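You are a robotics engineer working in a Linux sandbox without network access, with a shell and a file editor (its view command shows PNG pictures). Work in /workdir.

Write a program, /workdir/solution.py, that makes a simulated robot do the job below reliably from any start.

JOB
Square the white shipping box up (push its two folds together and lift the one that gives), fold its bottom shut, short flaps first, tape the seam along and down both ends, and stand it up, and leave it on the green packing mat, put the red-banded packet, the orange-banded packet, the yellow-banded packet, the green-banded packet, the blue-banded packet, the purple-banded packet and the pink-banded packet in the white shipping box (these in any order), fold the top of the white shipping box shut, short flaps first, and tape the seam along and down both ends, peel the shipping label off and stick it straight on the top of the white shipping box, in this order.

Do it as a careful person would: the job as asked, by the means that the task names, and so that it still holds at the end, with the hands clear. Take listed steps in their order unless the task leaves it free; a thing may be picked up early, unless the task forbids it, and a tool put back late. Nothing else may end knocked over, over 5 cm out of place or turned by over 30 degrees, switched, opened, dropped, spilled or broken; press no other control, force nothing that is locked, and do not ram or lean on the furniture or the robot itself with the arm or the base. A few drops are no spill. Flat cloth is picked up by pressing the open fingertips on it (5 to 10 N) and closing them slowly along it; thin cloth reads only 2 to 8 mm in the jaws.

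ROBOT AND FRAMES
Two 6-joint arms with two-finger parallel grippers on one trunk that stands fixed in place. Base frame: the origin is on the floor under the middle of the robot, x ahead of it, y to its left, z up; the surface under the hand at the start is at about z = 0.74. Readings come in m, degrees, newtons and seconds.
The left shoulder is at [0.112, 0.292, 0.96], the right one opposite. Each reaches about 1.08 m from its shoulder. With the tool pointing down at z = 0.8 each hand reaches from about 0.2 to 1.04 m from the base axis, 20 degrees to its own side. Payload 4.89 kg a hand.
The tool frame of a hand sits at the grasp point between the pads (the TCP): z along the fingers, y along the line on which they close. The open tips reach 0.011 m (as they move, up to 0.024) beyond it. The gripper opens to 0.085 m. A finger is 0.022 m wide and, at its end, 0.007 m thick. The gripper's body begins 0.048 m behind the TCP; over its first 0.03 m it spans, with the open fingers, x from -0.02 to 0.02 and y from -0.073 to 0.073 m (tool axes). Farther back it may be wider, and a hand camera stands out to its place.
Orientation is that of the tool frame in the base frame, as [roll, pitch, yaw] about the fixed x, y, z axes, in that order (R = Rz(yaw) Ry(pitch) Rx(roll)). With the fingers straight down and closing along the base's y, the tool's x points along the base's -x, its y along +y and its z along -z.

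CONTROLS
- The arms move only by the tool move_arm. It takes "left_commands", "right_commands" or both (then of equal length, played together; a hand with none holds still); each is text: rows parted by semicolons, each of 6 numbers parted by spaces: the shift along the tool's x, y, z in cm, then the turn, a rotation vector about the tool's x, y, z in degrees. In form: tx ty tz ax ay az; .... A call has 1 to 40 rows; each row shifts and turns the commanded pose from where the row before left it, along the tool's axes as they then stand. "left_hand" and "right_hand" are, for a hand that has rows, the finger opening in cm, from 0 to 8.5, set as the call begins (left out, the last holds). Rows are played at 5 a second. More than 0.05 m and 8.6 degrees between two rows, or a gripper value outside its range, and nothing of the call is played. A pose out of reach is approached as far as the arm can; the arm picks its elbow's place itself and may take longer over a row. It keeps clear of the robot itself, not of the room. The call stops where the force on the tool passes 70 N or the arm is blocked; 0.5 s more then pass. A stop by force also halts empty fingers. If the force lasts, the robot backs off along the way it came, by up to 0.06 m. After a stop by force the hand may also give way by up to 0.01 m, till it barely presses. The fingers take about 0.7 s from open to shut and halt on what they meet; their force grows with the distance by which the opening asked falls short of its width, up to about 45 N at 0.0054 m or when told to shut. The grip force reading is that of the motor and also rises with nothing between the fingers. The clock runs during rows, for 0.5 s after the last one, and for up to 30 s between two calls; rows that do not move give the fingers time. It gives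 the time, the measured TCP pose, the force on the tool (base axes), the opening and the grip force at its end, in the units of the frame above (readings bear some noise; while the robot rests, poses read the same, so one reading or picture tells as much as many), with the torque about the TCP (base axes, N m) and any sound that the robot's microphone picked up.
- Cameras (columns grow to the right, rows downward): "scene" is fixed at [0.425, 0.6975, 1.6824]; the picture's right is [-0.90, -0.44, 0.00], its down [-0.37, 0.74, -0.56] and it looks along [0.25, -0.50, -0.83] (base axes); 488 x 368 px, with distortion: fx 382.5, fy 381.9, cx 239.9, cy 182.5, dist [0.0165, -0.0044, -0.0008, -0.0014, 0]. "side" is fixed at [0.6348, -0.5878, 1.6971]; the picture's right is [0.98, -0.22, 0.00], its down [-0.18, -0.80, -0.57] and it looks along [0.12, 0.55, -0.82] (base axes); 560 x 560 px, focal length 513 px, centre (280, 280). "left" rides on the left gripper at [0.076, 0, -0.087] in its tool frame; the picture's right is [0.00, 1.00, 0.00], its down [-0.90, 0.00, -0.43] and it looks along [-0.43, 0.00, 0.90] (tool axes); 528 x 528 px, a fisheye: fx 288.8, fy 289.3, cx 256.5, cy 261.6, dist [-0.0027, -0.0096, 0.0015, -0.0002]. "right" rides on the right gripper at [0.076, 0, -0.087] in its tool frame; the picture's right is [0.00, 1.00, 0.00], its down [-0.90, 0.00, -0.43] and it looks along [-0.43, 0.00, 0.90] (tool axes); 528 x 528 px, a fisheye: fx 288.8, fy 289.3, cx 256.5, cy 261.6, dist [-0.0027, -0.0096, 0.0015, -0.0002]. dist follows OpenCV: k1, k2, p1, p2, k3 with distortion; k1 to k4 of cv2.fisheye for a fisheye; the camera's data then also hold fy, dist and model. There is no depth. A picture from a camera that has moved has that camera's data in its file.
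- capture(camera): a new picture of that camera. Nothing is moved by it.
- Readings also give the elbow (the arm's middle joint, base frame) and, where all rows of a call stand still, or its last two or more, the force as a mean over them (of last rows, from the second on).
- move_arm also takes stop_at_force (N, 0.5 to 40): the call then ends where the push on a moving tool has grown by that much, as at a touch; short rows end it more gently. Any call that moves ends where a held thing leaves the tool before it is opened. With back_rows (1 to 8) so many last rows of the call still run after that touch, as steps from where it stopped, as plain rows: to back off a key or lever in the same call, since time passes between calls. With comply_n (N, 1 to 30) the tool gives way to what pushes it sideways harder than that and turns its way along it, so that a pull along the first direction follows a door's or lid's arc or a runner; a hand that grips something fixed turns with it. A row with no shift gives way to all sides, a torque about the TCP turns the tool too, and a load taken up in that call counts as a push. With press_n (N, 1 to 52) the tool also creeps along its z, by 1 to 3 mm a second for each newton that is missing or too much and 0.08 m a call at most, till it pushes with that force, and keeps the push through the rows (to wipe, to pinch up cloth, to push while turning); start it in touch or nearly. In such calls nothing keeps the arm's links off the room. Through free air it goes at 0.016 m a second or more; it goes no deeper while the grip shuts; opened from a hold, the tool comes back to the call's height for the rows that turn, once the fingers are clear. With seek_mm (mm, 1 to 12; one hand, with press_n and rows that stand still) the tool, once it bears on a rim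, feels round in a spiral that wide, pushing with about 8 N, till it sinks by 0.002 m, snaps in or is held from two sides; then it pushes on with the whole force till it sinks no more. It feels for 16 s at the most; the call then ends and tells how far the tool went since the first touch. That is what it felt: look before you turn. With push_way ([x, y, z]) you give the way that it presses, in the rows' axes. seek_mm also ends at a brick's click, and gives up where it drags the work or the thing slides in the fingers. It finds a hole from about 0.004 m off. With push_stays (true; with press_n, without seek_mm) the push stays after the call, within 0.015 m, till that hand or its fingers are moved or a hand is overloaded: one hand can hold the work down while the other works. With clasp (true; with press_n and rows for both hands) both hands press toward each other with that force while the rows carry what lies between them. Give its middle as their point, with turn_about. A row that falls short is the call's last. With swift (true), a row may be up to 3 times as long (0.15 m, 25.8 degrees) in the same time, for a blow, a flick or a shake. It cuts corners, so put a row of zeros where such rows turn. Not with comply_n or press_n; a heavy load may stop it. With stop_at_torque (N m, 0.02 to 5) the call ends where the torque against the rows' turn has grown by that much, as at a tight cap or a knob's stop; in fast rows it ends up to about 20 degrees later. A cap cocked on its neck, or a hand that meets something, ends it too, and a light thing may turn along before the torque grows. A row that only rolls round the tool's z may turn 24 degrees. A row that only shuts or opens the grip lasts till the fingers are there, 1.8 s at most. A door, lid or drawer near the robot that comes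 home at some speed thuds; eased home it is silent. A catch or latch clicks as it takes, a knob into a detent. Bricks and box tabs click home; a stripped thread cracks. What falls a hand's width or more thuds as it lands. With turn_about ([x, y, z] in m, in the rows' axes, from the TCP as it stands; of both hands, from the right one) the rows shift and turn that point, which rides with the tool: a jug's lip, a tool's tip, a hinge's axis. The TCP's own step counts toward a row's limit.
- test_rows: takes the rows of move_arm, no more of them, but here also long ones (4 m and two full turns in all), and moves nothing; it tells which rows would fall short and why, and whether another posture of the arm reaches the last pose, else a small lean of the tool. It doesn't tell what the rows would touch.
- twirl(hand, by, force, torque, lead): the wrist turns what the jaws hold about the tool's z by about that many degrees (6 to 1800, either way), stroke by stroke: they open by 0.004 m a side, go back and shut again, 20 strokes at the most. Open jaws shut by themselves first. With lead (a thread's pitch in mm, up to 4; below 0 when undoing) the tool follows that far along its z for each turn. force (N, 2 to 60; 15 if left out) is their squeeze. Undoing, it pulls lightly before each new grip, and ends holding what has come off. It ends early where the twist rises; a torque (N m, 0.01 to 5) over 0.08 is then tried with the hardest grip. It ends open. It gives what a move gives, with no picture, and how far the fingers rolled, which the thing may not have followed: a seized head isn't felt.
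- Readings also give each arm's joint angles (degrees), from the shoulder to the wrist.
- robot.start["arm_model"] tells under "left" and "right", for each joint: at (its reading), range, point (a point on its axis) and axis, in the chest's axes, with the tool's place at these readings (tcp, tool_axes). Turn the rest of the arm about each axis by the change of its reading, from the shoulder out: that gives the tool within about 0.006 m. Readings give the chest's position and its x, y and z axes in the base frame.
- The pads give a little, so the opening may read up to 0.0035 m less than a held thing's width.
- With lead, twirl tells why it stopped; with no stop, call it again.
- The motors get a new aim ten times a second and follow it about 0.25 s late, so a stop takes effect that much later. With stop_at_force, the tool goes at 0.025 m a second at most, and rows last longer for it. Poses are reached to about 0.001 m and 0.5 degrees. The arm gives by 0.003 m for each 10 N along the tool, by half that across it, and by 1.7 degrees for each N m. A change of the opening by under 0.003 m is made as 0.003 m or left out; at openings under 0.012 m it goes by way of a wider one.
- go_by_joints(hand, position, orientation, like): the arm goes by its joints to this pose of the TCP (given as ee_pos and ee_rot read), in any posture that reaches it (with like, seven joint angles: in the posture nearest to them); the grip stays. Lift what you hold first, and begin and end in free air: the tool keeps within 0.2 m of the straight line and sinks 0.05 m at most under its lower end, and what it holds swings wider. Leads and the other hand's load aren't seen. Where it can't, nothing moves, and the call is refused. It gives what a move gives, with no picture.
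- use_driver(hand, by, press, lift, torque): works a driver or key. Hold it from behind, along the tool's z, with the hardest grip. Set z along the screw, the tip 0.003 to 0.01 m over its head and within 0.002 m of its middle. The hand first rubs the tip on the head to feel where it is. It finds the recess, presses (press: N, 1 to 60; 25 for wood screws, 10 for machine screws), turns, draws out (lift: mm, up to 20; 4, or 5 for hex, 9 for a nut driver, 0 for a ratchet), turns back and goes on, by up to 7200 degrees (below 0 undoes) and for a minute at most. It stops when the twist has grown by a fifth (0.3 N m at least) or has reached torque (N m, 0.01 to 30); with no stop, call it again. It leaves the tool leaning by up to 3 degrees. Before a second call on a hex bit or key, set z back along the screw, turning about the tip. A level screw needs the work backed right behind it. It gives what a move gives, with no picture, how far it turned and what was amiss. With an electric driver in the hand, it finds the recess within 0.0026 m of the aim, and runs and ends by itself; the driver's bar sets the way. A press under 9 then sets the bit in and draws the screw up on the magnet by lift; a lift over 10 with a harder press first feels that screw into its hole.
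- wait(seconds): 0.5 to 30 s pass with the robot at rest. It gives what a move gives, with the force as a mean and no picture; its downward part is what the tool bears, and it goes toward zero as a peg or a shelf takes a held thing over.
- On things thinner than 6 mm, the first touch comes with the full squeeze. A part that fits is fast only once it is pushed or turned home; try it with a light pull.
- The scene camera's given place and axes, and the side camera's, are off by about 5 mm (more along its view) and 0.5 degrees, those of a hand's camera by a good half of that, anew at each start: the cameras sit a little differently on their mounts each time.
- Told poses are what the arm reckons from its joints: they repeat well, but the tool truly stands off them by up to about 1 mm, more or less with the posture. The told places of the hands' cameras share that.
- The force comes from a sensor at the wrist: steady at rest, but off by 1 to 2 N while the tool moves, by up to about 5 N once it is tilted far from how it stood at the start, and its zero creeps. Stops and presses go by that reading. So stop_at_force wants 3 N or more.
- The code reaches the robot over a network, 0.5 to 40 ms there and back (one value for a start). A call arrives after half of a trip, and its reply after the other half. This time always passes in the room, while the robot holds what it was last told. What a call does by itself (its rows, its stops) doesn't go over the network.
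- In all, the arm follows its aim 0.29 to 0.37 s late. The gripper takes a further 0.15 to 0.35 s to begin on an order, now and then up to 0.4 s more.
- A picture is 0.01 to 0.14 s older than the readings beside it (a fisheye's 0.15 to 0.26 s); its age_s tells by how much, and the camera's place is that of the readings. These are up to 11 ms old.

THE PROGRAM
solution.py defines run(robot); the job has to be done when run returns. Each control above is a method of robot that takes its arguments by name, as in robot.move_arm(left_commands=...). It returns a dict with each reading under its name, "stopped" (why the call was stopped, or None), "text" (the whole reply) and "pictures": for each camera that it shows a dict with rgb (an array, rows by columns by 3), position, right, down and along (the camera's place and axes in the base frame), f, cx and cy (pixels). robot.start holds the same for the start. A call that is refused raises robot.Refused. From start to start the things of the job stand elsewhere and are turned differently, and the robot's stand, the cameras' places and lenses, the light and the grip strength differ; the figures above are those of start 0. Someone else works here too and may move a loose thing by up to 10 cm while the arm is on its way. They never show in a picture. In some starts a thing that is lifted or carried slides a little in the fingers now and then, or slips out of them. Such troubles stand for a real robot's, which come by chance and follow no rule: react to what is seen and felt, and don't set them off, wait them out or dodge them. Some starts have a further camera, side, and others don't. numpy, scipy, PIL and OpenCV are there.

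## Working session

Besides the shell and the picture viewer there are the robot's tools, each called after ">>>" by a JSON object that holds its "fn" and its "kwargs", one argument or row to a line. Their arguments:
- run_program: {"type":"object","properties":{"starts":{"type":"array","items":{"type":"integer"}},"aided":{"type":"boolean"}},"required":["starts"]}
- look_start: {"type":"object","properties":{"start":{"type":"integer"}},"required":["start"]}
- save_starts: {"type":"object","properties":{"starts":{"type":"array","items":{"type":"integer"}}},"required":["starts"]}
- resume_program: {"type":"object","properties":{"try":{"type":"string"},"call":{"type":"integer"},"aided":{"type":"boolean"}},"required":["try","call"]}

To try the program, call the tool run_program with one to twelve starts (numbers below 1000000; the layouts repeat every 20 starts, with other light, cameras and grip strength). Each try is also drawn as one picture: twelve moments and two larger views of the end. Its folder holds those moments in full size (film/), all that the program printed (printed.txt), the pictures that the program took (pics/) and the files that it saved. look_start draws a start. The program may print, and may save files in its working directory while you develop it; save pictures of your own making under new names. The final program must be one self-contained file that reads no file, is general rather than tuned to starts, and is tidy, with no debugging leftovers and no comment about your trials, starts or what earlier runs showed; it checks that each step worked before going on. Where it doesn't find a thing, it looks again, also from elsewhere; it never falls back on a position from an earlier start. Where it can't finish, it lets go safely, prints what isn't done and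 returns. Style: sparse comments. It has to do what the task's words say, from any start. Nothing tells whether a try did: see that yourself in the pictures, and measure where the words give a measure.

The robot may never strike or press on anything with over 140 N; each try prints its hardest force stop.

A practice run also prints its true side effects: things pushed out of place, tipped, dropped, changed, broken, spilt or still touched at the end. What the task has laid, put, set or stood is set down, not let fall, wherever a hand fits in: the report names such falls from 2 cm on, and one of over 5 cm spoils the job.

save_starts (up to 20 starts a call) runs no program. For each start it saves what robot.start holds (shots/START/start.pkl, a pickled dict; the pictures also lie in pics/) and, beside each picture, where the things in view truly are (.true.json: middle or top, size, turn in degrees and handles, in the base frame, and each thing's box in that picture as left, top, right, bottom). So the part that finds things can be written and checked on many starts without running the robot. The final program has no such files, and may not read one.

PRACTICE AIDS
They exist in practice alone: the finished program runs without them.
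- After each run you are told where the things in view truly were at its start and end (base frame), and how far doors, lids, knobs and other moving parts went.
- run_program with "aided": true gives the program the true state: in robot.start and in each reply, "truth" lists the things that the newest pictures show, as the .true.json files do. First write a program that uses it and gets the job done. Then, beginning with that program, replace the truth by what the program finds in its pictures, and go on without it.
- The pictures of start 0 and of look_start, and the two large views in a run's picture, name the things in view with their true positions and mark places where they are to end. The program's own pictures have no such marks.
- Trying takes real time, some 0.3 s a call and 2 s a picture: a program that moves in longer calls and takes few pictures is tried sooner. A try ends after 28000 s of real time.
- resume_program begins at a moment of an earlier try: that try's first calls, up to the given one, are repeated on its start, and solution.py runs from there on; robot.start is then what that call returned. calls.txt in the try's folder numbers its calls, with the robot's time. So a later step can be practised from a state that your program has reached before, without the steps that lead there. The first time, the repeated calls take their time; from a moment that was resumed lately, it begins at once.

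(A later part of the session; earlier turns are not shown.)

```bash
cd /workdir && ls && wc -l src/*.py && cat solution.py
```

```text
dev
final.py
pics
runs
shots
solution.py
src
start0
v
  148 src/a_geometry.py
  158 src/b_arms.py
  173 src/c_views.py
  270 src/d_eyes.py
  141 src/e_box.py
  152 src/f_tape.py
  109 src/g_packets.py
   51 src/h_label.py
  253 src/z_job.py
 1455 total
import sys; sys.path.insert(0,'/workdir/dev')
from drops import run
```

```bash
cd /workdir && cat src/g_packets.py src/z_job.py
```

```text
# ---------------------------------------------------------------- packets

PACKET = np.array([0.094, 0.043, 0.02])
PACKET_GRASP = tool([0, 0, 0.028], -Z, X)
FLOOR = 0.007 - LID
# Places in the box (across, along, layer): flat, and out of the way of the short flaps when these are bent in.
SLOTS = ([(x, y, 0) for x in (0.053, -0.056, -0.002) for y in (0.051, -0.051)]
         + [(x, 0, layer) for layer in (1, 2, 3) for x in (0, 0.05, -0.05)])
# Points round the fingers, knuckles and wrist, and on the camera's mount.
HAND = np.array([[np.interp(back, [0, 0.05, 0.1], [0.011, 0.02, 0.044]) * cos(turn),
                  np.interp(back, [-0.02, 0.05, 0.08, 0.1], [0.038, 0.068, 0.068, 0.044]) * sin(turn), -back]
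                 for back in np.arange(-0.02, 0.2, 0.01) for turn in range(0, 360, 30)]
                + list(block((-0.068, 0.096), (-0.016, 0.016), (-0.07, -0.1, -0.13))))
# Departures from the plain grasp, the slightest first: mm along the packet, and degrees about its axes.
DEPARTURES = sorted(product((0, 15, -15, 28, -28), (0, 8, -8, 15, -15), (0, 10, -10), (0, 14, -14)),
                    key=lambda departure: np.abs(departure) @ [0.5, 3, 2, 1])


def packet_grasp(packet, box):
    """A grasp across the packet that is in reach and keeps the hand off the box."""
    beyond = beyond_walls(box, packet[:3, 3])

    def room(P):
        points = np.vstack([apply(P, HAND), apply(P, HAND) + 0.1 * Z])
        return np.min(np.sign(beyond) * beyond_walls(box, points[points[:, 2] < box[2, 3] + OPEN_END]))

    for along, *lean in DEPARTURES if beyond < 0.11 else DEPARTURES[:1]:
        tips = frame([along / 1000, 0, max(0.008, 0.003 + 0.037 * abs(sin(lean[0])))],
                     Rotation.from_euler('xyz', lean, degrees=True).as_matrix())
        options = [packet @ tips @ planar(0, 0, -0.008, turn) @ PACKET_GRASP for turn in (0, 180)]
        options = [P for P in options if room(P) > 0.005 and in_reach('left', P) and in_reach('left', shifted(P, 0.1 * Z))]
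        if options:
            return max(options, key=lambda P: 5000 * min(room(P), 0.04) - abs(roll_of('left', P)))
    return None


def hook_behind(packet, by):
    """A way to draw the packet, and the steepest pose in reach that has the fingers behind it."""
    for lean, aside, turn in product(range(24, 55, 3), (0, 12, -12, 24, -24), (0, 10, -10)):
        way = rot(Z, aside) @ unit(by)
        z = -sin(lean) * way - cos(lean) * Z
        depth = abs(way @ packet[:3, :3]) @ PACKET / 2 + 0.013 + 0.0003 * lean
        hook = touching(packet[:3, 3] - depth * way + 0.008 * Z, Z, z, rot(z, turn) @ Z)
        if in_reach('left', hook) and in_reach('left', shifted(hook, 0.15 * way)):
            return way, hook
    raise Trouble('a packet lies out of reach')


def drag_packet(arms, packet, by):
    """For a packet that can't be grasped where it lies."""
    way, hook = hook_behind(packet, by)
    arms.travel({'left': hook @ frame(-0.07 * Z)}, grip=0.022)
    if not arms.lower({'left': hook}, 8):
        raise Trouble('the fingers found no room behind a packet')
    arms.go('left', shifted(hook, min(0.15, by @ way) * way), step=0.005, touch=20)
    arms.go('left', [shifted(arms.aim['left'], -0.01 * way), shifted(arms.aim['left'], 0.08 * Z)], step=0.015)


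def grip_packet(arms, grasp):
    """The fingers stop higher if the packet lies on another, and shut farther if it stands on its side."""
    arms.go('left', shifted(grasp, 0.1 * Z))
    if not arms.lower({'left': grasp}, 10):
        if arms.aim['left'][2, 3] > grasp[2, 3] + PACKET[2]:
            raise Trouble('the hand met something above a packet')
        arms.shift(['left'], 0.004 * Z)
    arms.grip('left', 0.032)
    if arms.opening('left') < 0.036:
        arms.grip('left', 0.012)
    if not 0.016 < arms.opening('left') < 0.051:
        arms.grip('left', 0.061)
        raise Trouble('the fingers missed a packet')


def put_packet_back(arms, grasp):
    arms.travel({'left': shifted(grasp, 0.03 * Z)}, step=0.025, carrying=True)
    arms.go('left', grasp, step=0.003, touch=6)
    arms.grip('left', 0.061)
    arms.shift(['left'], 0.08 * Z)


def stow_packet(arms, box, slots, hold, confirm):
    """Use up the first of the slots that proves free, and return the way out. Beside a wall the hand leans inward;
    a packet that lands on its neighbour is first tried a little farther out."""
    def sinks_to(goal, layer):
        arms.lower({'left': shifted(goal, (0.024 + layer * PACKET[2]) * Z)}, 15, still=2, carrying=True)
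        arms.lower({'left': shifted(goal, 0.001 * Z)}, 5, step=0.002, carrying=True)
        trace('short by', arms.aim['left'][2, 3] - goal[2, 3]) if arms.aim['left'][2, 3] - goal[2, 3] > 0.008 and not layer else 0
        return layer or arms.aim['left'][2, 3] < goal[2, 3] + 0.008

    for x, y, layer in slots:
        laid = planar(x, y, FLOOR, -90 if y >= 0 else 90)
        lean = 18 if x > 0.02 else -25 if x < -0.02 else 0
        edge = frame(laid[:3, 3] - np.sign(lean) * PACKET[1] / 2 * X)
        down = box @ edge @ frame(R=rot(Y, -lean)) @ inv(edge) @ laid @ hold
        level = box @ shifted(laid, [-x, -0.2 * y, 0.05 + layer * PACKET[2]]) @ hold
        over = raised('left', level, CLEAR)
        arms.travel({'left': over}, step=0.025, carrying=True)
        confirm()
        if not arms.lower({'left': level}, 15, carrying=True):
            raise Trouble('the packet met something on its way into the box')
        if any(sinks_to(shifted(down, np.sign(y) * out * box[:3, 1]), layer) for out in (0, 0.007, 0.014)):
            if not arms.holds('left'):
                raise Trouble('the packet slipped out of the fingers')
            arms.grip('left', max(0.05, arms.opening('left') + 0.007))
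            slots.remove((x, y, layer))
            return [arms.aim['left'] @ frame(-0.025 * Z), level, over]
        arms.go('left', [shifted(arms.aim['left'], 0.02 * Z), level], step=0.02, carrying=True)
    raise Trouble('there is no room left in the box')

# ---------------------------------------------------------------- the job

PACKING_PLACE, OUT_OF_THE_WAY = (-0.06, 0.02), (-0.09, -0.025)


class Job:
    def __init__(self, robot):
        self.arms = Arms(robot)
        self.eyes = Eyes(self.arms)
        self.shape, self.box = FLAT, None
        self.doubted = None
        self.gun_home = None
        self.packing_place = PACKING_PLACE

    def attempt(self, action, *arguments):
        """False, with the hands drawn back, if the action ran into trouble."""
        try:
            action(*arguments)
            return True
        except Trouble as trouble:
            print('Setback:', trouble)
            self.arms.back_off()
            return False

    def spot(self, shape, dx, dy, yaw=0):
        return placed(shape, self.eyes.mat[0, 3] + dx, self.eyes.mat[1, 3] + dy, yaw)

    def locate(self, *options):
        self.shape, self.box = self.eyes.find_box([*options, (self.shape, self.box)])

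    def confirm(self, hands=SIDE):
        """A last look before the hands go down. A doubt that a full look has settled doesn't count again."""
        settled = self.doubted is not None and gap(self.doubted, self.box)[0] < 0.006
        if not settled and not self.eyes.box_is_at(self.shape, self.box, hands):
            self.doubted = self.box
            raise Trouble('the box has moved')
        self.doubted = None

    def bring(self, dx, dy, yaw=0, distance=0.02, turn=5):
        """Have the box at that place on the mat."""
        goal = self.spot(self.shape, dx, dy, yaw)
        for _ in range(5):
            if np.all(np.less(gap(self.box, goal), (distance, turn))):
                return
            if self.attempt(drag_flat if self.shape is FLAT else carry, self.arms, self.box, goal, self.confirm):
                self.box = goal
            self.locate()
        raise Trouble('the box could not be brought into place')

    def advance(self, place, action, shape, goal=None):
        """Act on the box at that place until it is seen in the new shape."""
        for _ in range(4):
            self.bring(*place)
            self.attempt(action)
            self.locate((shape, self.box if goal is None else goal))
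            if self.shape is shape:
                return
        raise Trouble('the box did not come into shape')

    def roll_over(self, shape, dx, dy):
        goal = self.spot(shape, dx, dy)
        self.advance((dx, dy, 0, 0.11, 15), lambda: carry(self.arms, self.box, goal, self.confirm, self.shape), shape, goal)

    def toward_middle(self, depth):
        return np.clip(-self.eyes.mat[1, 3], -0.01 if depth == LID else -0.04, 0.04)

    def bring_askew(self, less=0):
        """To the place for the long flaps and the tape, where the arms clear each other and the leaflet."""
        x, y = self.eyes.mat[:2, 3]
        dx, dy = -0.07 - 0.15 * max(0, x - 0.75), np.clip(-y, -0.07, 0.04)
        self.bring(dx, dy, 44 - 62 * (x + dx - 0.75) + 100 * (y + dy) - less, 0.015, 3.3)

    def square(self):
        self.eyes.find_mat()
        self.box = self.spot(FLAT, 0, 0)
        self.locate()
        tube = lying(OPEN_END)
        self.advance((-0.06, -0.005, 0, 0.012, 4), lambda: square_up(self.arms, self.box, self.confirm),
                     tube, self.spot(tube, -0.06, 0.088))
        self.roll_over(standing(OPEN_END, 0, 0), -0.06, self.toward_middle(OPEN_END))

    def fold(self, depth, bend):
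        half_shut, creased = standing(depth, 88, 0), standing(depth, 90, 50)
        for _ in range(3):
            self.advance((-0.06, self.toward_middle(depth), 0, 0.045, 10),
                         lambda: fold_short_flaps(self.arms, self.box, bend, self.confirm), half_shut)
            self.bring_askew(0 if depth == LID else 3)
            self.attempt(fold_long_flaps, self.arms, self.box, self.confirm)
            self.locate((creased, self.box))
            if self.shape is creased:
                return
        raise Trouble('the long flaps do not close')

    def take_gun(self):
        found = self.eyes.find_gun()
        reach_for_gun(self.arms, found)
        gun = self.eyes.gun_below()
        if gun is None or gap(gun, found)[0] > 0.03:
            raise Trouble('the tape gun has moved')
        if not grip_gun(self.arms, gun):
            aside = np.clip(self.eyes.mat[1, 3] - 0.32 - gun[1, 3], -0.03, 0.03) * Y
            slide_gun(self.arms, gun, shifted(gun, aside) if self.gun_home is None else self.gun_home)
            raise Trouble('there was no room to grip the tape gun')
        if self.gun_home is None:
            self.gun_home = gun
        self.eyes.calibrate_on_gun()
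        lift_gun(self.arms, gun)

    def return_gun(self):
        for _ in range(4):
            if self.gun_home is None:
                return
            if self.arms.holds('right') or self.attempt(self.take_gun):
                self.attempt(self.arms.rest, ['left'])
                if self.attempt(put_gun_back, self.arms, self.gun_home):
                    self.gun_home = None
        raise Trouble('the tape gun could not be put back')

    def tape(self, depth):
        shut = standing(depth, 90, 90)
        for _ in range(4):
            self.bring_askew()
            if self.attempt(self.take_gun):
                self.attempt(tape_seam, self.arms, self.box, self.eyes.hold_on_gun, lambda: self.confirm(['left']))
            self.return_gun()
            self.locate((shut, self.box))
            if self.shape is shut:
                self.bring(*((-0.04, 0) if depth == LID else (-0.07, 0.02)))
                if self.eyes.tape_is_whole(self.box):
                    return
        raise Trouble('the tape does not cover the seam and both ends')

    def stand_up(self):
        self.roll_over(lying(LID), -0.055, 0.03)
        self.roll_over(standing(LID, 0, 0), -0.06, 0.025)

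    def reach_for_packet(self, name, packet):
        """Hover over the packet and return its pose as seen from there."""
        for _ in range(3):
            grasp = packet_grasp(packet, self.box)
            if grasp is None:
                return packet
            self.arms.travel({'left': shifted(grasp, 0.1 * Z)}, grip=0.061)
            expected, packet = packet, self.eyes.packet_below(name, packet, self.box)
            if packet is None:
                break
            if gap(packet, expected)[0] < 0.025:
                return packet
        raise Trouble('the %s-banded packet has moved' % name)

    def make_room(self, packet, lengthwise):
        """For a packet that can't be grasped: move the box away from it, or draw it into the open."""
        way = apply(self.eyes.mat, [-0.04, 0.39, 0]) - packet[:3, 3]
        if beyond_walls(self.box, packet[:3, 3]) < 0.11 and self.packing_place != OUT_OF_THE_WAY:
            self.packing_place = OUT_OF_THE_WAY
        elif lengthwise:
            drag_packet(self.arms, packet, 0.09 * np.sign((way + 0.1 * X) @ packet[:3, 0]) * packet[:3, 0])
        else:
            drag_packet(self.arms, packet, way)

    def pack_one(self, name, packet, slots, waiting, stubborn):
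        if not stubborn:
            packet = self.reach_for_packet(name, packet)
        grasp = packet_grasp(packet, self.box)
        if grasp is None or stubborn:
            if beyond_walls(self.box, packet[:3, 3]) < 0:
                return waiting.discard(name)
            return self.make_room(packet, lengthwise=grasp is not None)
        grip_packet(self.arms, grasp)
        hold = PACKET_GRASP @ frame(-apply(inv(grasp), packet[:3, 3])[0] * X)
        try:
            way_out = stow_packet(self.arms, self.box, slots, hold, lambda: self.confirm(['right']))
        except Trouble:
            self.arms.wait(1)
            if self.arms.holds('left'):
                put_packet_back(self.arms, grasp)
            raise
        waiting.discard(name)
        return self.arms.go('left', way_out, step=0.025)

    def pack(self):
        """A packet that has slipped into the box is laid in its place first; one that gives trouble waits for the others."""
        def rank(name):
            return beyond_walls(self.box, packets[name][:3, 3]) > 0, tries[name], packets[name][0, 3]

        slots, waiting, packets, tries = list(SLOTS), set(BANDS), {}, dict.fromkeys(BANDS, 0)
        while True:
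            self.bring(*self.packing_place, 0, 0.03, 8)
            self.eyes.turn_to(self.box[:3, 3] + 0.08 * Z, 0.34, 0.34, hands=['right'])
            packets = packets or self.eyes.find_packets(waiting, self.box)
            if not packets and not waiting:
                return
            name = min(packets, key=rank, default=None)
            if name is None or tries[name] == 8:
                raise Trouble('not in the box: the packets banded ' + ', '.join(sorted(waiting | set(packets))))
            tries[name] += 1
            if not self.attempt(self.pack_one, name, packets.pop(name), slots, waiting, tries[name] in (4, 6)):
                packets = {}
            if not packets:
                self.locate()

    def stick_label(self):
        for _ in range(2):
            label = self.eyes.find_label()
            reach_for_label(self.arms, label)
            if self.eyes.label_is_at(label):
                break
        peel_label(self.arms, label)
        seen = self.eyes.find_box([(self.shape, self.box)], ['left'])[1]
        if np.any(np.greater(gap(seen, self.box), (0.01, 4))):
            self.box = seen
        self.arms.rest(['left'])
        lay_label(self.arms, self.box @ LABEL_SPOT)

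    def label(self):
        for _ in range(3):
            self.bring(-0.04, 0)
            self.attempt(self.stick_label)
            self.locate()
            if self.eyes.label_is_on(self.box @ LABEL_SPOT):
                return self.bring(-0.04, 0, 0, 0.045, 30)
        raise Trouble('the label is not on the box')

    def steps(self):
        return [('square the box up', self.square),
                ('fold its bottom shut', lambda: self.fold(OPEN_END, 147)),
                ('tape its bottom', lambda: self.tape(OPEN_END)),
                ('stand it up', self.stand_up),
                ('put the packets in', self.pack),
                ('fold its top shut', lambda: self.fold(LID, 144)),
                ('tape its top', lambda: self.tape(LID)),
                ('stick the label on', self.label)]

    def retire(self):
        """Whatever a hand still holds is set down first."""
        self.arms.back_off()
        for hand in SIDE:
            if self.arms.holds(hand):
                self.arms.go(hand, shifted(self.arms.aim[hand], (TABLE - self.arms.aim[hand][2, 3]) * Z), step=0.005, touch=6)
                self.arms.grip(hand, 0.06)
        self.arms.rest(grip=0.085)


def run(robot):
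    job = Job(robot)
    steps = job.steps()
    try:
        while steps:
            steps[0][1]()
            steps.pop(0)
    except (Trouble, robot.Refused) as trouble:
        print('Given up: %s. Not done: %s.' % (trouble, ', '.join(name for name, _ in steps)))
    job.attempt(job.retire)
```

```bash
cd /workdir && cat src/f_tape.py
```

```text
# ---------------------------------------------------------------- taping

ROLLER_PUSH = 7
GUN_GRASP = tool([0.052, 0, 0], [sin(30), 0, -cos(30)], X)


def gun_grasp(gun, about=GUN_GRASP[:3, 3]):
    """The grasp on the lying gun, turned by the few degrees that keep the last joint off its stop."""
    for turn in (0, 2, -2, *range(4, 20, 2)):
        pose = gun @ frame(about, rot(Z, turn)) @ frame(-about) @ GUN_GRASP
        if all(in_reach('right', shifted(pose, up * Z)) for up in (0, 0.06, 0.12)):
            return pose
    raise Trouble('the tape gun is out of reach')


def gun_carry_pose(grasp):
    p = np.array([min(grasp[0, 3], 0.68), grasp[1, 3], 1.1])
    z = unit([1, 0, -1])
    return tool(p, z, rot(z, 0.9 * roll_of('right', grasp)) @ -wrist('right', p, z)[1])


def reach_for_gun(arms, gun):
    grasp = gun_grasp(gun)
    arms.travel({'left': arms.rest_pose('left'), 'right': gun_carry_pose(grasp)})
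    arms.fly({'right': shifted(grasp, 0.12 * Z)}, grip=0.085)


def grip_gun(arms, gun):
    """The fingers move up against the roll, near the gun's centre of weight. False if there is no room for the hand."""
    behind = shifted(gun_grasp(gun), -0.01 * gun[:3, 0])
    arms.go('right', shifted(behind, 0.075 * Z), grip=0.046, still=2)
    if not arms.lower({'right': behind}, 15):
        arms.go('right', shifted(behind, 0.075 * Z))
        return False
    arms.shift(['right'], 0.014 * gun[:3, 0], step=0.004, still=2)
    arms.grip('right', 0)
    if not 0.016 < arms.opening('right') < 0.027:
        arms.grip('right', 0.046)
        raise Trouble('the fingers missed the handle of the tape gun')
    return True


def slide_gun(arms, gun, goal):
    """By the end of its handle, over the table."""
    tail = frame(-0.093 * X)
    if grip_gun(arms, gun @ tail):
        arms.go('right', gun_grasp(goal @ tail), step=0.004, turn=2, touch=25)
        arms.grip('right', 0.046)


def lift_gun(arms, gun):
    grasp = gun_grasp(gun)
    arms.go('right', [shifted(grasp, 0.12 * Z), gun_carry_pose(grasp)], step=0.025, carrying=True)


def put_gun_back(arms, gun):
    grasp = gun_grasp(gun, ROLL * X)
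    arms.fly({'right': [gun_carry_pose(grasp), shifted(grasp, 0.12 * Z), shifted(grasp, 0.07 * Z)]}, step=0.03, carrying=True)
    arms.lower({'right': shifted(grasp, -0.003 * Z)}, 9, step=0.003, carrying=True)
    arms.grip('right', 0.046)
    behind = shifted(grasp, -0.01 * gun[:3, 0])
    arms.go('right', [shifted(behind, 0.006 * Z), shifted(behind, 0.12 * Z), gun_carry_pose(grasp)])


def hold_down(arms, over, onto, grip, force):
    arms.fly({'left': over}, grip=grip)
    idle = arms.force('left')
    arms.go('left', onto, step=0.008, still=3)
    arms.press('left', -Z, force, 0.0004, idle, 0.02)


def tape_seam(arms, box, hold_on_gun, confirm):
    """One strip, up the right end, along the seam and down the left end."""
    held = GUN_GRASP

    def measure():
        nonlocal held
        held = hold_on_gun()
        if held is None:
            raise Trouble('the tape gun does not sit in the hand as it should')

    def gun(y, z, lean, x=0.0):
        R = rot(X, -lean) @ np.c_[-Z, -Y, -X]
        return box @ frame(np.array([x, y, z]) - R @ ROLLER, R) @ held

    def across(y, height):
        return box @ fingertips([0, y, height + 0.0055], [0, -sin(30), -cos(30)], Y, 0.085)

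    def beside(height):
        z = box[:3, :3] @ unit([-0.75, -0.6, -1])
        return touching(apply(box, [0.071, 0.085, height]), Z, z, -X)

    def land(into, give):
        into, idle = box[:3, :3] @ into, arms.force('right')
        arms.shift(['right'], 0.008 * into, step=0.003, still=3, carrying=True)
        arms.press('right', into, ROLLER_PUSH, give, idle, 0.03, widest)
        return into, ROLLER_PUSH, give, idle

    def roll(push, *strokes):
        arms.press('right', *push, 0.012, widest)
        for stroke in strokes:
            arms.shift(['right'], box[:3, :3] @ stroke, step=0.006, still=3, carrying=True)
            arms.press('right', *push, 0.012, widest)

    def steer(poses):
        arms.go('right', [gun(*pose) for pose in poses], step=0.008, turn=5, still=3, carrying=True)

    def up_to_wall(lean):
        return [(-wall - 0.016, 0.02, lean), (-wall - 0.009, 0.004, lean)]

    def round_corner(lean):
        return [(0.124, top + 0.007, 22), (0.124, top + 0.009, lean), (wall + 0.004, top + 0.005, lean),
                (wall + 0.011, top - 0.004, lean)]

    def flattest(way, leans):
        """The flatter the gun meets a wall, the less it pries at the fingers."""
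        for lean in leans:
            poses = [gun(*pose) for pose in way(lean) + [(way(lean)[-1][0], 0.002, lean)]]
            if arms.can_reach('right', poses) and in_reach('right', poses[-1]):
                return lean
        raise Trouble('an end of the box is out of reach of the tape gun')

    wall, top = HALF_L + ROLLER_RADIUS, LID + ROLLER_RADIUS
    widest = arms.opening('right') + 0.0015
    arms.fly({'right': gun(-wall - 0.03, 0.08, -25)}, step=0.03, carrying=True)
    arms.travel({'left': across(0.1, 0.19)}, grip=0.085)
    confirm()
    hold_down(arms, across(0.1, 0.12), across(0.1, LID - 0.006), 0.085, 26)
    measure()
    lean = flattest(up_to_wall, (-50, -46, -42, -38))
    steer(up_to_wall(lean))
    roll(land(Y, 0.001), 0.021 * Z, 0.021 * Z)
    measure()
    steer([(-wall - 0.006, 0.047, lean), (-wall - 0.006, 0.06, -35), (-wall - 0.001, top + 0.005, -15),
           (-HALF_L, top + 0.008, 8), (-0.119, top + 0.007, 22)])
    push = land(-Z, 0.0005)
    roll(push, 0.027 * Y, 0.028 * Y)
    arms.go('left', [across(0.1, LID + 0.01), across(0.12, 0.11)], step=0.012)
    hold_down(arms, [beside(0.12), beside(0.07)], beside(LID - 0.003), 0, 24)
    roll(push, *[0.038 * Y] * 5)
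    measure()
    lean = flattest(round_corner, (66, 62, 58, 54, 50))
    steer(round_corner(lean))
    if not arms.lower({'right': gun(wall + 0.011, 0.044, lean)}, 5, still=3, carrying=True):
        raise Trouble('the roller caught on the edge of the box')
    roll(land(-Y, 0.001), -0.021 * Z, -0.021 * Z)
    steer([(wall + 0.01, 0.002, lean), (wall + 0.016, 0.002, 45)])
    arms.go('right', [gun(wall + 0.04, 0.04, 42), gun(wall + 0.01, 0.12, 38, -0.01),
                      gun(0.05, 0.14, 30, -0.04), gun(-0.14, 0.14, 0, -0.02)], step=0.03, carrying=True)
    arms.go('left', [beside(LID + 0.01), shifted(beside(0.13), 0.08 * Y)], step=0.015)
```

```bash
cd /workdir && cp dev/fallback071.py solution.py
cat src/d_eyes.py
```

```text
# ---------------------------------------------------------------- finding things

# Hue, its spread and the least saturation of each packet's band.
BANDS = {'red': (2, 12, 0.45), 'orange': (26, 10, 0.6), 'yellow': (52, 12, 0.45), 'green': (143, 25, 0.42),
         'blue': (217, 20, 0.35), 'purple': (268, 22, 0.27), 'pink': (330, 17, 0.2)}
ELSEWHERE = [(0, 0), (-0.1, 0.08), (0.1, -0.08), (-0.1, -0.12), (0.08, 0.12)]


def pale(view):
    """White card; in the shade it takes on some colour from round about."""
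    return above(0.18 + 0.2 * np.maximum(0.55 - view.value, 0), view.saturation, 0.07) * (view.value > 0.17)


def paper(view):
    bright = np.minimum(above(0.16, view.saturation, 0.06), above(view.value, 0.62, 0.15))
    return cv2.morphologyEx(bright, cv2.MORPH_CLOSE, np.ones((9, 9), np.uint8))


def gun_blue(view):
    return view.tint(218, 22, 0.24)


class Eyes:
    def __init__(self, arms):
        self.arms = arms
        self.white = {}
        self.mat = None
        self.camera_error = frame()

    def views(self, hands):
        views = []
        for hand in hands:
            picture = self.arms.robot.capture(camera=hand)['pictures'][hand]
            if self.mat is None:
                self.white[hand] = white_of(picture)
            views.append(View(picture, self.white[hand], self.arms.opening(hand)))
        return views

    def turn_to(self, target, height, spread=0.22, back=0.03, hands=SIDE):
        """The cameras on the target, each from its own side."""
        self.arms.travel({hand: looking(hand, target + [-back, SIDE[hand] * spread, height],
                                        target - SIDE[hand] * 0.2 * spread * Y, SIDE[hand] * Y) for hand in hands},
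                         grip=None if any(map(self.arms.holds, hands)) else 0.085)

    def look_down(self, *stance, hands=SIDE):
        self.turn_to(*stance, hands=hands)
        return self.views(hands)

    def search(self, what, find, target, *stance, hands=SIDE):
        """Look at the target, then round it, till find gives an answer."""
        for x, y in ELSEWHERE:
            found = find(self.look_down(target + [x, y, 0], *stance, hands=hands))
            if found is not None:
                return found
        raise Trouble('%s is nowhere to be seen' % what)

    def on_table(self, view):
        return np.all(abs(view.on(self.mat)) < [0.178, 0.62], axis=-1)

    def box_evidence(self, views):
        """The floor and the leaflet are pale too, so pale counts only with the table behind it."""
        return Evidence(views, lambda view: np.minimum(pale(view), self.on_table(view)))

    def find_mat(self):
        middle = planar(0.77, 0, TABLE, 0)

        def judge(view):
            near = np.all(abs(view.on(middle)) < [0.35, 0.5], axis=-1)
            return near * (np.maximum(view.tint(150, 25, 0.2), 0) - np.maximum(view.tint(30, 20, 0.25), 0))

        def find(views):
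            evidence = Evidence(views, judge)
            mat = evidence.fit(MAT, middle, 0.18)
            return planar(*mat[:3, 3], 0) if evidence.contrast(MAT, mat) > 0.5 else None

        self.mat = self.search('the mat', find, middle[:3, 3], 0.48, 0.22, 0.08)

    def find_box(self, options, hands=SIDE):
        """Of the shapes that the box may have, each with a guess at its pose, the one that it has, and its pose."""
        def find(views):
            evidence = self.box_evidence(views)
            fits = [(shape, evidence.fit(shape, guess, 0.12, (0, -25, 25))) for shape, guess in options]
            shape, pose = max(fits, key=lambda fit: evidence.score(*fit) + 150 * (fit is fits[0]))
            return (shape, pose) if evidence.contrast(shape, pose) > 0.45 else None

        for _ in range(2):
            top = apply(options[0][1], np.vstack(options[0][0]))[:, 2].max()
            target = np.append(options[0][1][:2, 3], top)
            height = np.interp(top - TABLE, [0, 0.19], [0.42, 0.29])
            shape, pose = self.search('the box', find, target, height, hands=hands)
            if shape is options[0][0] and gap(pose, options[0][1])[0] < 0.05:
                break
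            options = [(shape, pose)] + [option for option in options if option[0] is not shape]
        return shape, pose

    def box_is_at(self, shape, box, hands):
        distance, turn = gap(box, self.box_evidence(self.views(hands)).fit(shape, box, 0.06))
        trace('at', distance, turn)
        return distance < 0.015 and turn < 7

    def tape_is_whole(self, box):
        views = self.look_down(box[:3, 3] + 0.03 * Z, 0.2, 0.32)
        for view, side in zip(views, SIDE.values()):
            seam = [[0, side * y, LID] for y in np.arange(0, 0.127, 0.006)]
            end = [[0, side * HALF_L, LID - down] for down in np.arange(0.008, 0.043, 0.006)]
            column, row = np.clip(view.pixels(apply(box, seam + end)).T.round().astype(int), 0, 2 * View.HALF - 1)
            trace('tape', side, ''.join('#' if v >= 0 else '.' for v in view.tint(30, 20, 0.2)[row, column])) if view.tint(30, 20, 0.2)[row, column].min() < 0 else 0
            if view.tint(30, 20, 0.2)[row, column].min() < 0:
                return False
        return True

    def gun_in(self, views):
        plane = planar(*self.mat[:2, 3], TABLE + GUN_HEIGHT + HUB[2], 0)
        evidence = Evidence(views, gun_blue)
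        for outline in views[0].blobs(gun_blue(views[0]) > 0, plane)[:4]:
            centre, radius = cv2.minEnclosingCircle(outline)
            if 0.03 < radius < 0.043 and cv2.contourArea(outline) > 0.0028:
                hub = evidence.fit([HUB_DISC, HANDLE], plane @ frame([*centre, 0]), turns=range(-180, 180, 6))
                if evidence.contrast([HANDLE], hub) > 0.4:
                    return hub @ frame(-HUB)
        return None

    def find_gun(self):
        self.arms.rest(['left'])
        return self.search('the tape gun', self.gun_in, apply(self.mat, [0.02, -0.31, 0.04]), 0.36, 0.04, 0.05, hands=['right'])

    def gun_below(self):
        return self.gun_in(self.views(['right']))

    def hold_on_gun(self):
        """The tool's pose on the gun, which may have sagged or slid between the fingers: from the hub's outline."""
        view, = self.views(['right'])
        tool_pose, pivot = self.arms.pose('right'), frame(GUN_GRASP[:3, 3])

        def held(p):
            return pivot @ frame([p[0], 0, p[1]], rot(Y, -1000 * p[2])) @ inv(pivot) @ GUN_GRASP

        def misfit(p, rim):
            radii = np.linalg.norm(view.on(tool_pose @ inv(held(p)) @ frame(HUB + p[3] * Y), rim), axis=1)
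            return np.append(radii - HUB_RADIUS, 0.3 * p[:2])

        guess = [0, 0, 0.004, 0]
        near = np.linalg.norm(view.on(tool_pose @ inv(held(guess)) @ frame(HUB)), axis=-1) < 0.09
        red, green, blue = cv2.split(view.rgb)
        rim = view.rim(near & (blue > 1.25 * red) & (blue > green))
        if rim is not None:
            fit = least_squares(misfit, guess, args=(rim,), loss='soft_l1', f_scale=0.001, x_scale=0.001,
                                bounds=([-0.03, -0.02, -0.015, -0.008], [0.03, 0.02, 0.05, 0.008]))
            trace('hub', fit.x, np.percentile(abs(fit.fun), 80))
            if np.percentile(abs(fit.fun), 80) < 0.002:
                return held(fit.x) @ self.camera_error
        return None

    def calibrate_on_gun(self):
        """The gun is gripped and still lies flat: whatever else the picture says is the camera's error."""
        seen = self.hold_on_gun()
        if seen is not None:
            self.camera_error = self.camera_error @ inv(seen) @ GUN_GRASP

    def packet_ground(self, view, box, side):
        """Where a picture shows places for a packet: round the box (side 1) or on its floor (side -1)."""
        walls = [np.max(abs(view.on(box @ frame(z * Z))) - [HALF_W, HALF_L], axis=-1)
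                 for z in np.linspace(FLOOR, OPEN_END, 8)]
        x, y = cv2.split(view.on(self.mat @ frame(BAND_HEIGHT * Z)))
        free = (abs(x - 0.08) < 0.3) & (abs(y - 0.27) < 0.47) & (y > np.interp(x, [0.19, 0.2, 0.3], [-0.2, 0.22, 0.26]))
        return free & np.all(side * np.array(walls) > 0.013, axis=0)

    @staticmethod
    def band_in(view, name, height, ground, edge=False):
        """The pose of the packet that shows that band, or just an edge of it, with pale wrapper round it."""
        hue, spread, saturation = BANDS[name]
        tinted = view.tint(hue, spread, max(saturation / 2, 0.16) if edge else saturation) > 0
        for outline in view.blobs(tinted, planar(0, 0, height + BAND_HEIGHT, 0)):
            m = cv2.moments(cv2.convexHull(outline * 1000))
            if (25 if edge else 350) < m['m00'] < 3000:
                yaw = np.degrees(np.arctan2(2 * m['mu11'], m['mu20'] - m['mu02'])) / 2 + 90
                pose = planar(m['m10'] / m['m00'] / 1000, m['m01'] / m['m00'] / 1000, height, wrap(yaw, 180))
                column, row = view.pixels(apply(pose, BAND_HEIGHT * Z)).astype(int)
                if ground[row, column] and np.mean(view.saturation[view.cover(WRAPPER, pose) > 0] < 0.35) > 0.12:
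                    return pose
        return None

    def film_in(self, view, ground, side):
        """A packet's wrapper is paler than the table and the mat, and yellower than the box's floor."""
        if side > 0:
            beside_leaflet = np.all(abs(view.on(self.mat) - [0.1, 0.465]) < [0.27, 0.155], axis=-1)
            film = (view.saturation < 0.23) & (self.on_table(view) | beside_leaflet)
        else:
            yellowness = cv2.GaussianBlur(1 - view.rgb[..., 2] / (view.rgb[..., 1] + 0.01), (0, 0), 1.5)
            film = yellowness > np.percentile(np.append(yellowness[ground & view.seen], 0), 25) + 0.04
        return ground & np.any([film] + [view.tint(*band) > 0 for band in BANDS.values()], axis=0)

    @staticmethod
    def wrapper_in(view, mask, height):
        """The pose of a patch that has a packet's size."""
        patches = cv2.morphologyEx(np.uint8(mask), cv2.MORPH_OPEN, cv2.getStructuringElement(cv2.MORPH_ELLIPSE, (5, 5)))
        for outline in view.blobs(patches > 0, planar(0, 0, height + 0.01, 0))[:6]:
            centre, size, yaw = cv2.minAreaRect(outline)
            if 0.06 < max(size) < 0.115 and 0.012 < min(size) < 0.06 and cv2.contourArea(outline) > 0.5 * np.prod(size):
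                return planar(*centre, height, wrap(yaw + 90 * (size[1] > size[0]), 180))
        return None

    def packets_in(self, view, box, side):
        """By their bands. One that has turned over goes by the name None, or in the box by its band's edge."""
        ground, height = self.packet_ground(view, box, side), TABLE if side > 0 else box[2, 3] + FLOOR
        poses = {name: self.band_in(view, name, height, ground) for name in BANDS}
        for pose in poses.values():
            if pose is not None:
                ground &= view.cover(WRAPPER, pose) == 0
        wrapper = self.wrapper_in(view, self.film_in(view, ground, side), height)
        if side > 0:
            poses[None] = wrapper
        for name in BANDS:
            if side < 0 and poses[name] is None and (edge := self.band_in(view, name, height, ground, True)) is not None:
                poses[name] = edge if wrapper is None or gap(edge, wrapper)[0] > 0.035 else wrapper
        return {name: pose for name, pose in poses.items() if pose is not None}

    def find_packets(self, names, box):
        """The packets beside the mat; for those named, the search goes on farther round and in the box.
        If a band shows nowhere, an overturned packet stands for it."""
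        looks = [(1, apply(self.mat, [0.03 + x, 0.37 + y, 0]), 0.44, 0.02, 0.06)
                 for x, y in ELSEWHERE + [(0.1, -0.3), (-0.22, -0.3)]]
        looks += [(-1, box[:3, 3], 0.33, 0.02 + y / 2, x / 2) for x, y in ELSEWHERE]
        found, overturned = {}, []
        for side, *stance in looks:
            view, = self.look_down(*stance, hands=['left'])
            for name, pose in self.packets_in(view, box, side).items():
                if name is None:
                    overturned.append(pose)
                elif side > 0 or name in names:
                    found.setdefault(name, pose)
            if all(name in found for name in names):
                return found
        overturned = [pose for pose in overturned if all(gap(pose, other)[0] > 0.03 for other in found.values())]
        return {**found, **dict(zip([name for name in names if name not in found], overturned[:1]))}

    def packet_below(self, name, packet, box):
        seen = self.packets_in(self.views(['left'])[0], box, np.sign(beyond_walls(box, packet[:3, 3])))
        return seen.get(name, seen.get(None))

    def label_in(self, views):
        """The label on its feeder, with x pointing away from its free end."""
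        plane = planar(*self.mat[:2, 3], LABEL_HEIGHT, 0)
        evidence = Evidence(views, paper)
        for outline in views[0].blobs(evidence.maps[0][1] > 0, plane)[:8]:
            centre, size, _ = cv2.minAreaRect(outline)
            if np.all(abs(np.sort(size) - [0.096, 0.122]) < 0.018):
                label = evidence.fit(LABEL, plane @ frame([*centre, 0]), turns=range(-80, 81, 8))
                if evidence.contrast(LABEL, label) > 0.5:
                    return label
        return None

    def find_label(self):
        self.arms.rest(['left'])
        return self.search('the label', self.label_in, apply(self.mat, [0.05, -0.47, 0.075]), 0.3, 0.04, 0.08, hands=['right'])

    def label_is_at(self, label):
        view, = self.views(['right'])
        inside = view.cover(LABEL, label).astype(bool) & view.seen
        trace('label share', np.mean(paper(view)[inside] > 0))
        return np.mean(paper(view)[inside] > 0) > 0.75

    def label_is_on(self, spot):
        """Whether the label's print shows there."""
        self.arms.rest(['right'])
        view, = self.look_down(spot[:3, 3], 0.22, 0.04, 0.05, hands=['left'])
        inside = np.all(abs(view.on(spot)) < [0.055, 0.04], axis=-1)
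        return np.mean(view.value[inside] < 0.7 * np.median(view.value[inside])) > 0.04
```

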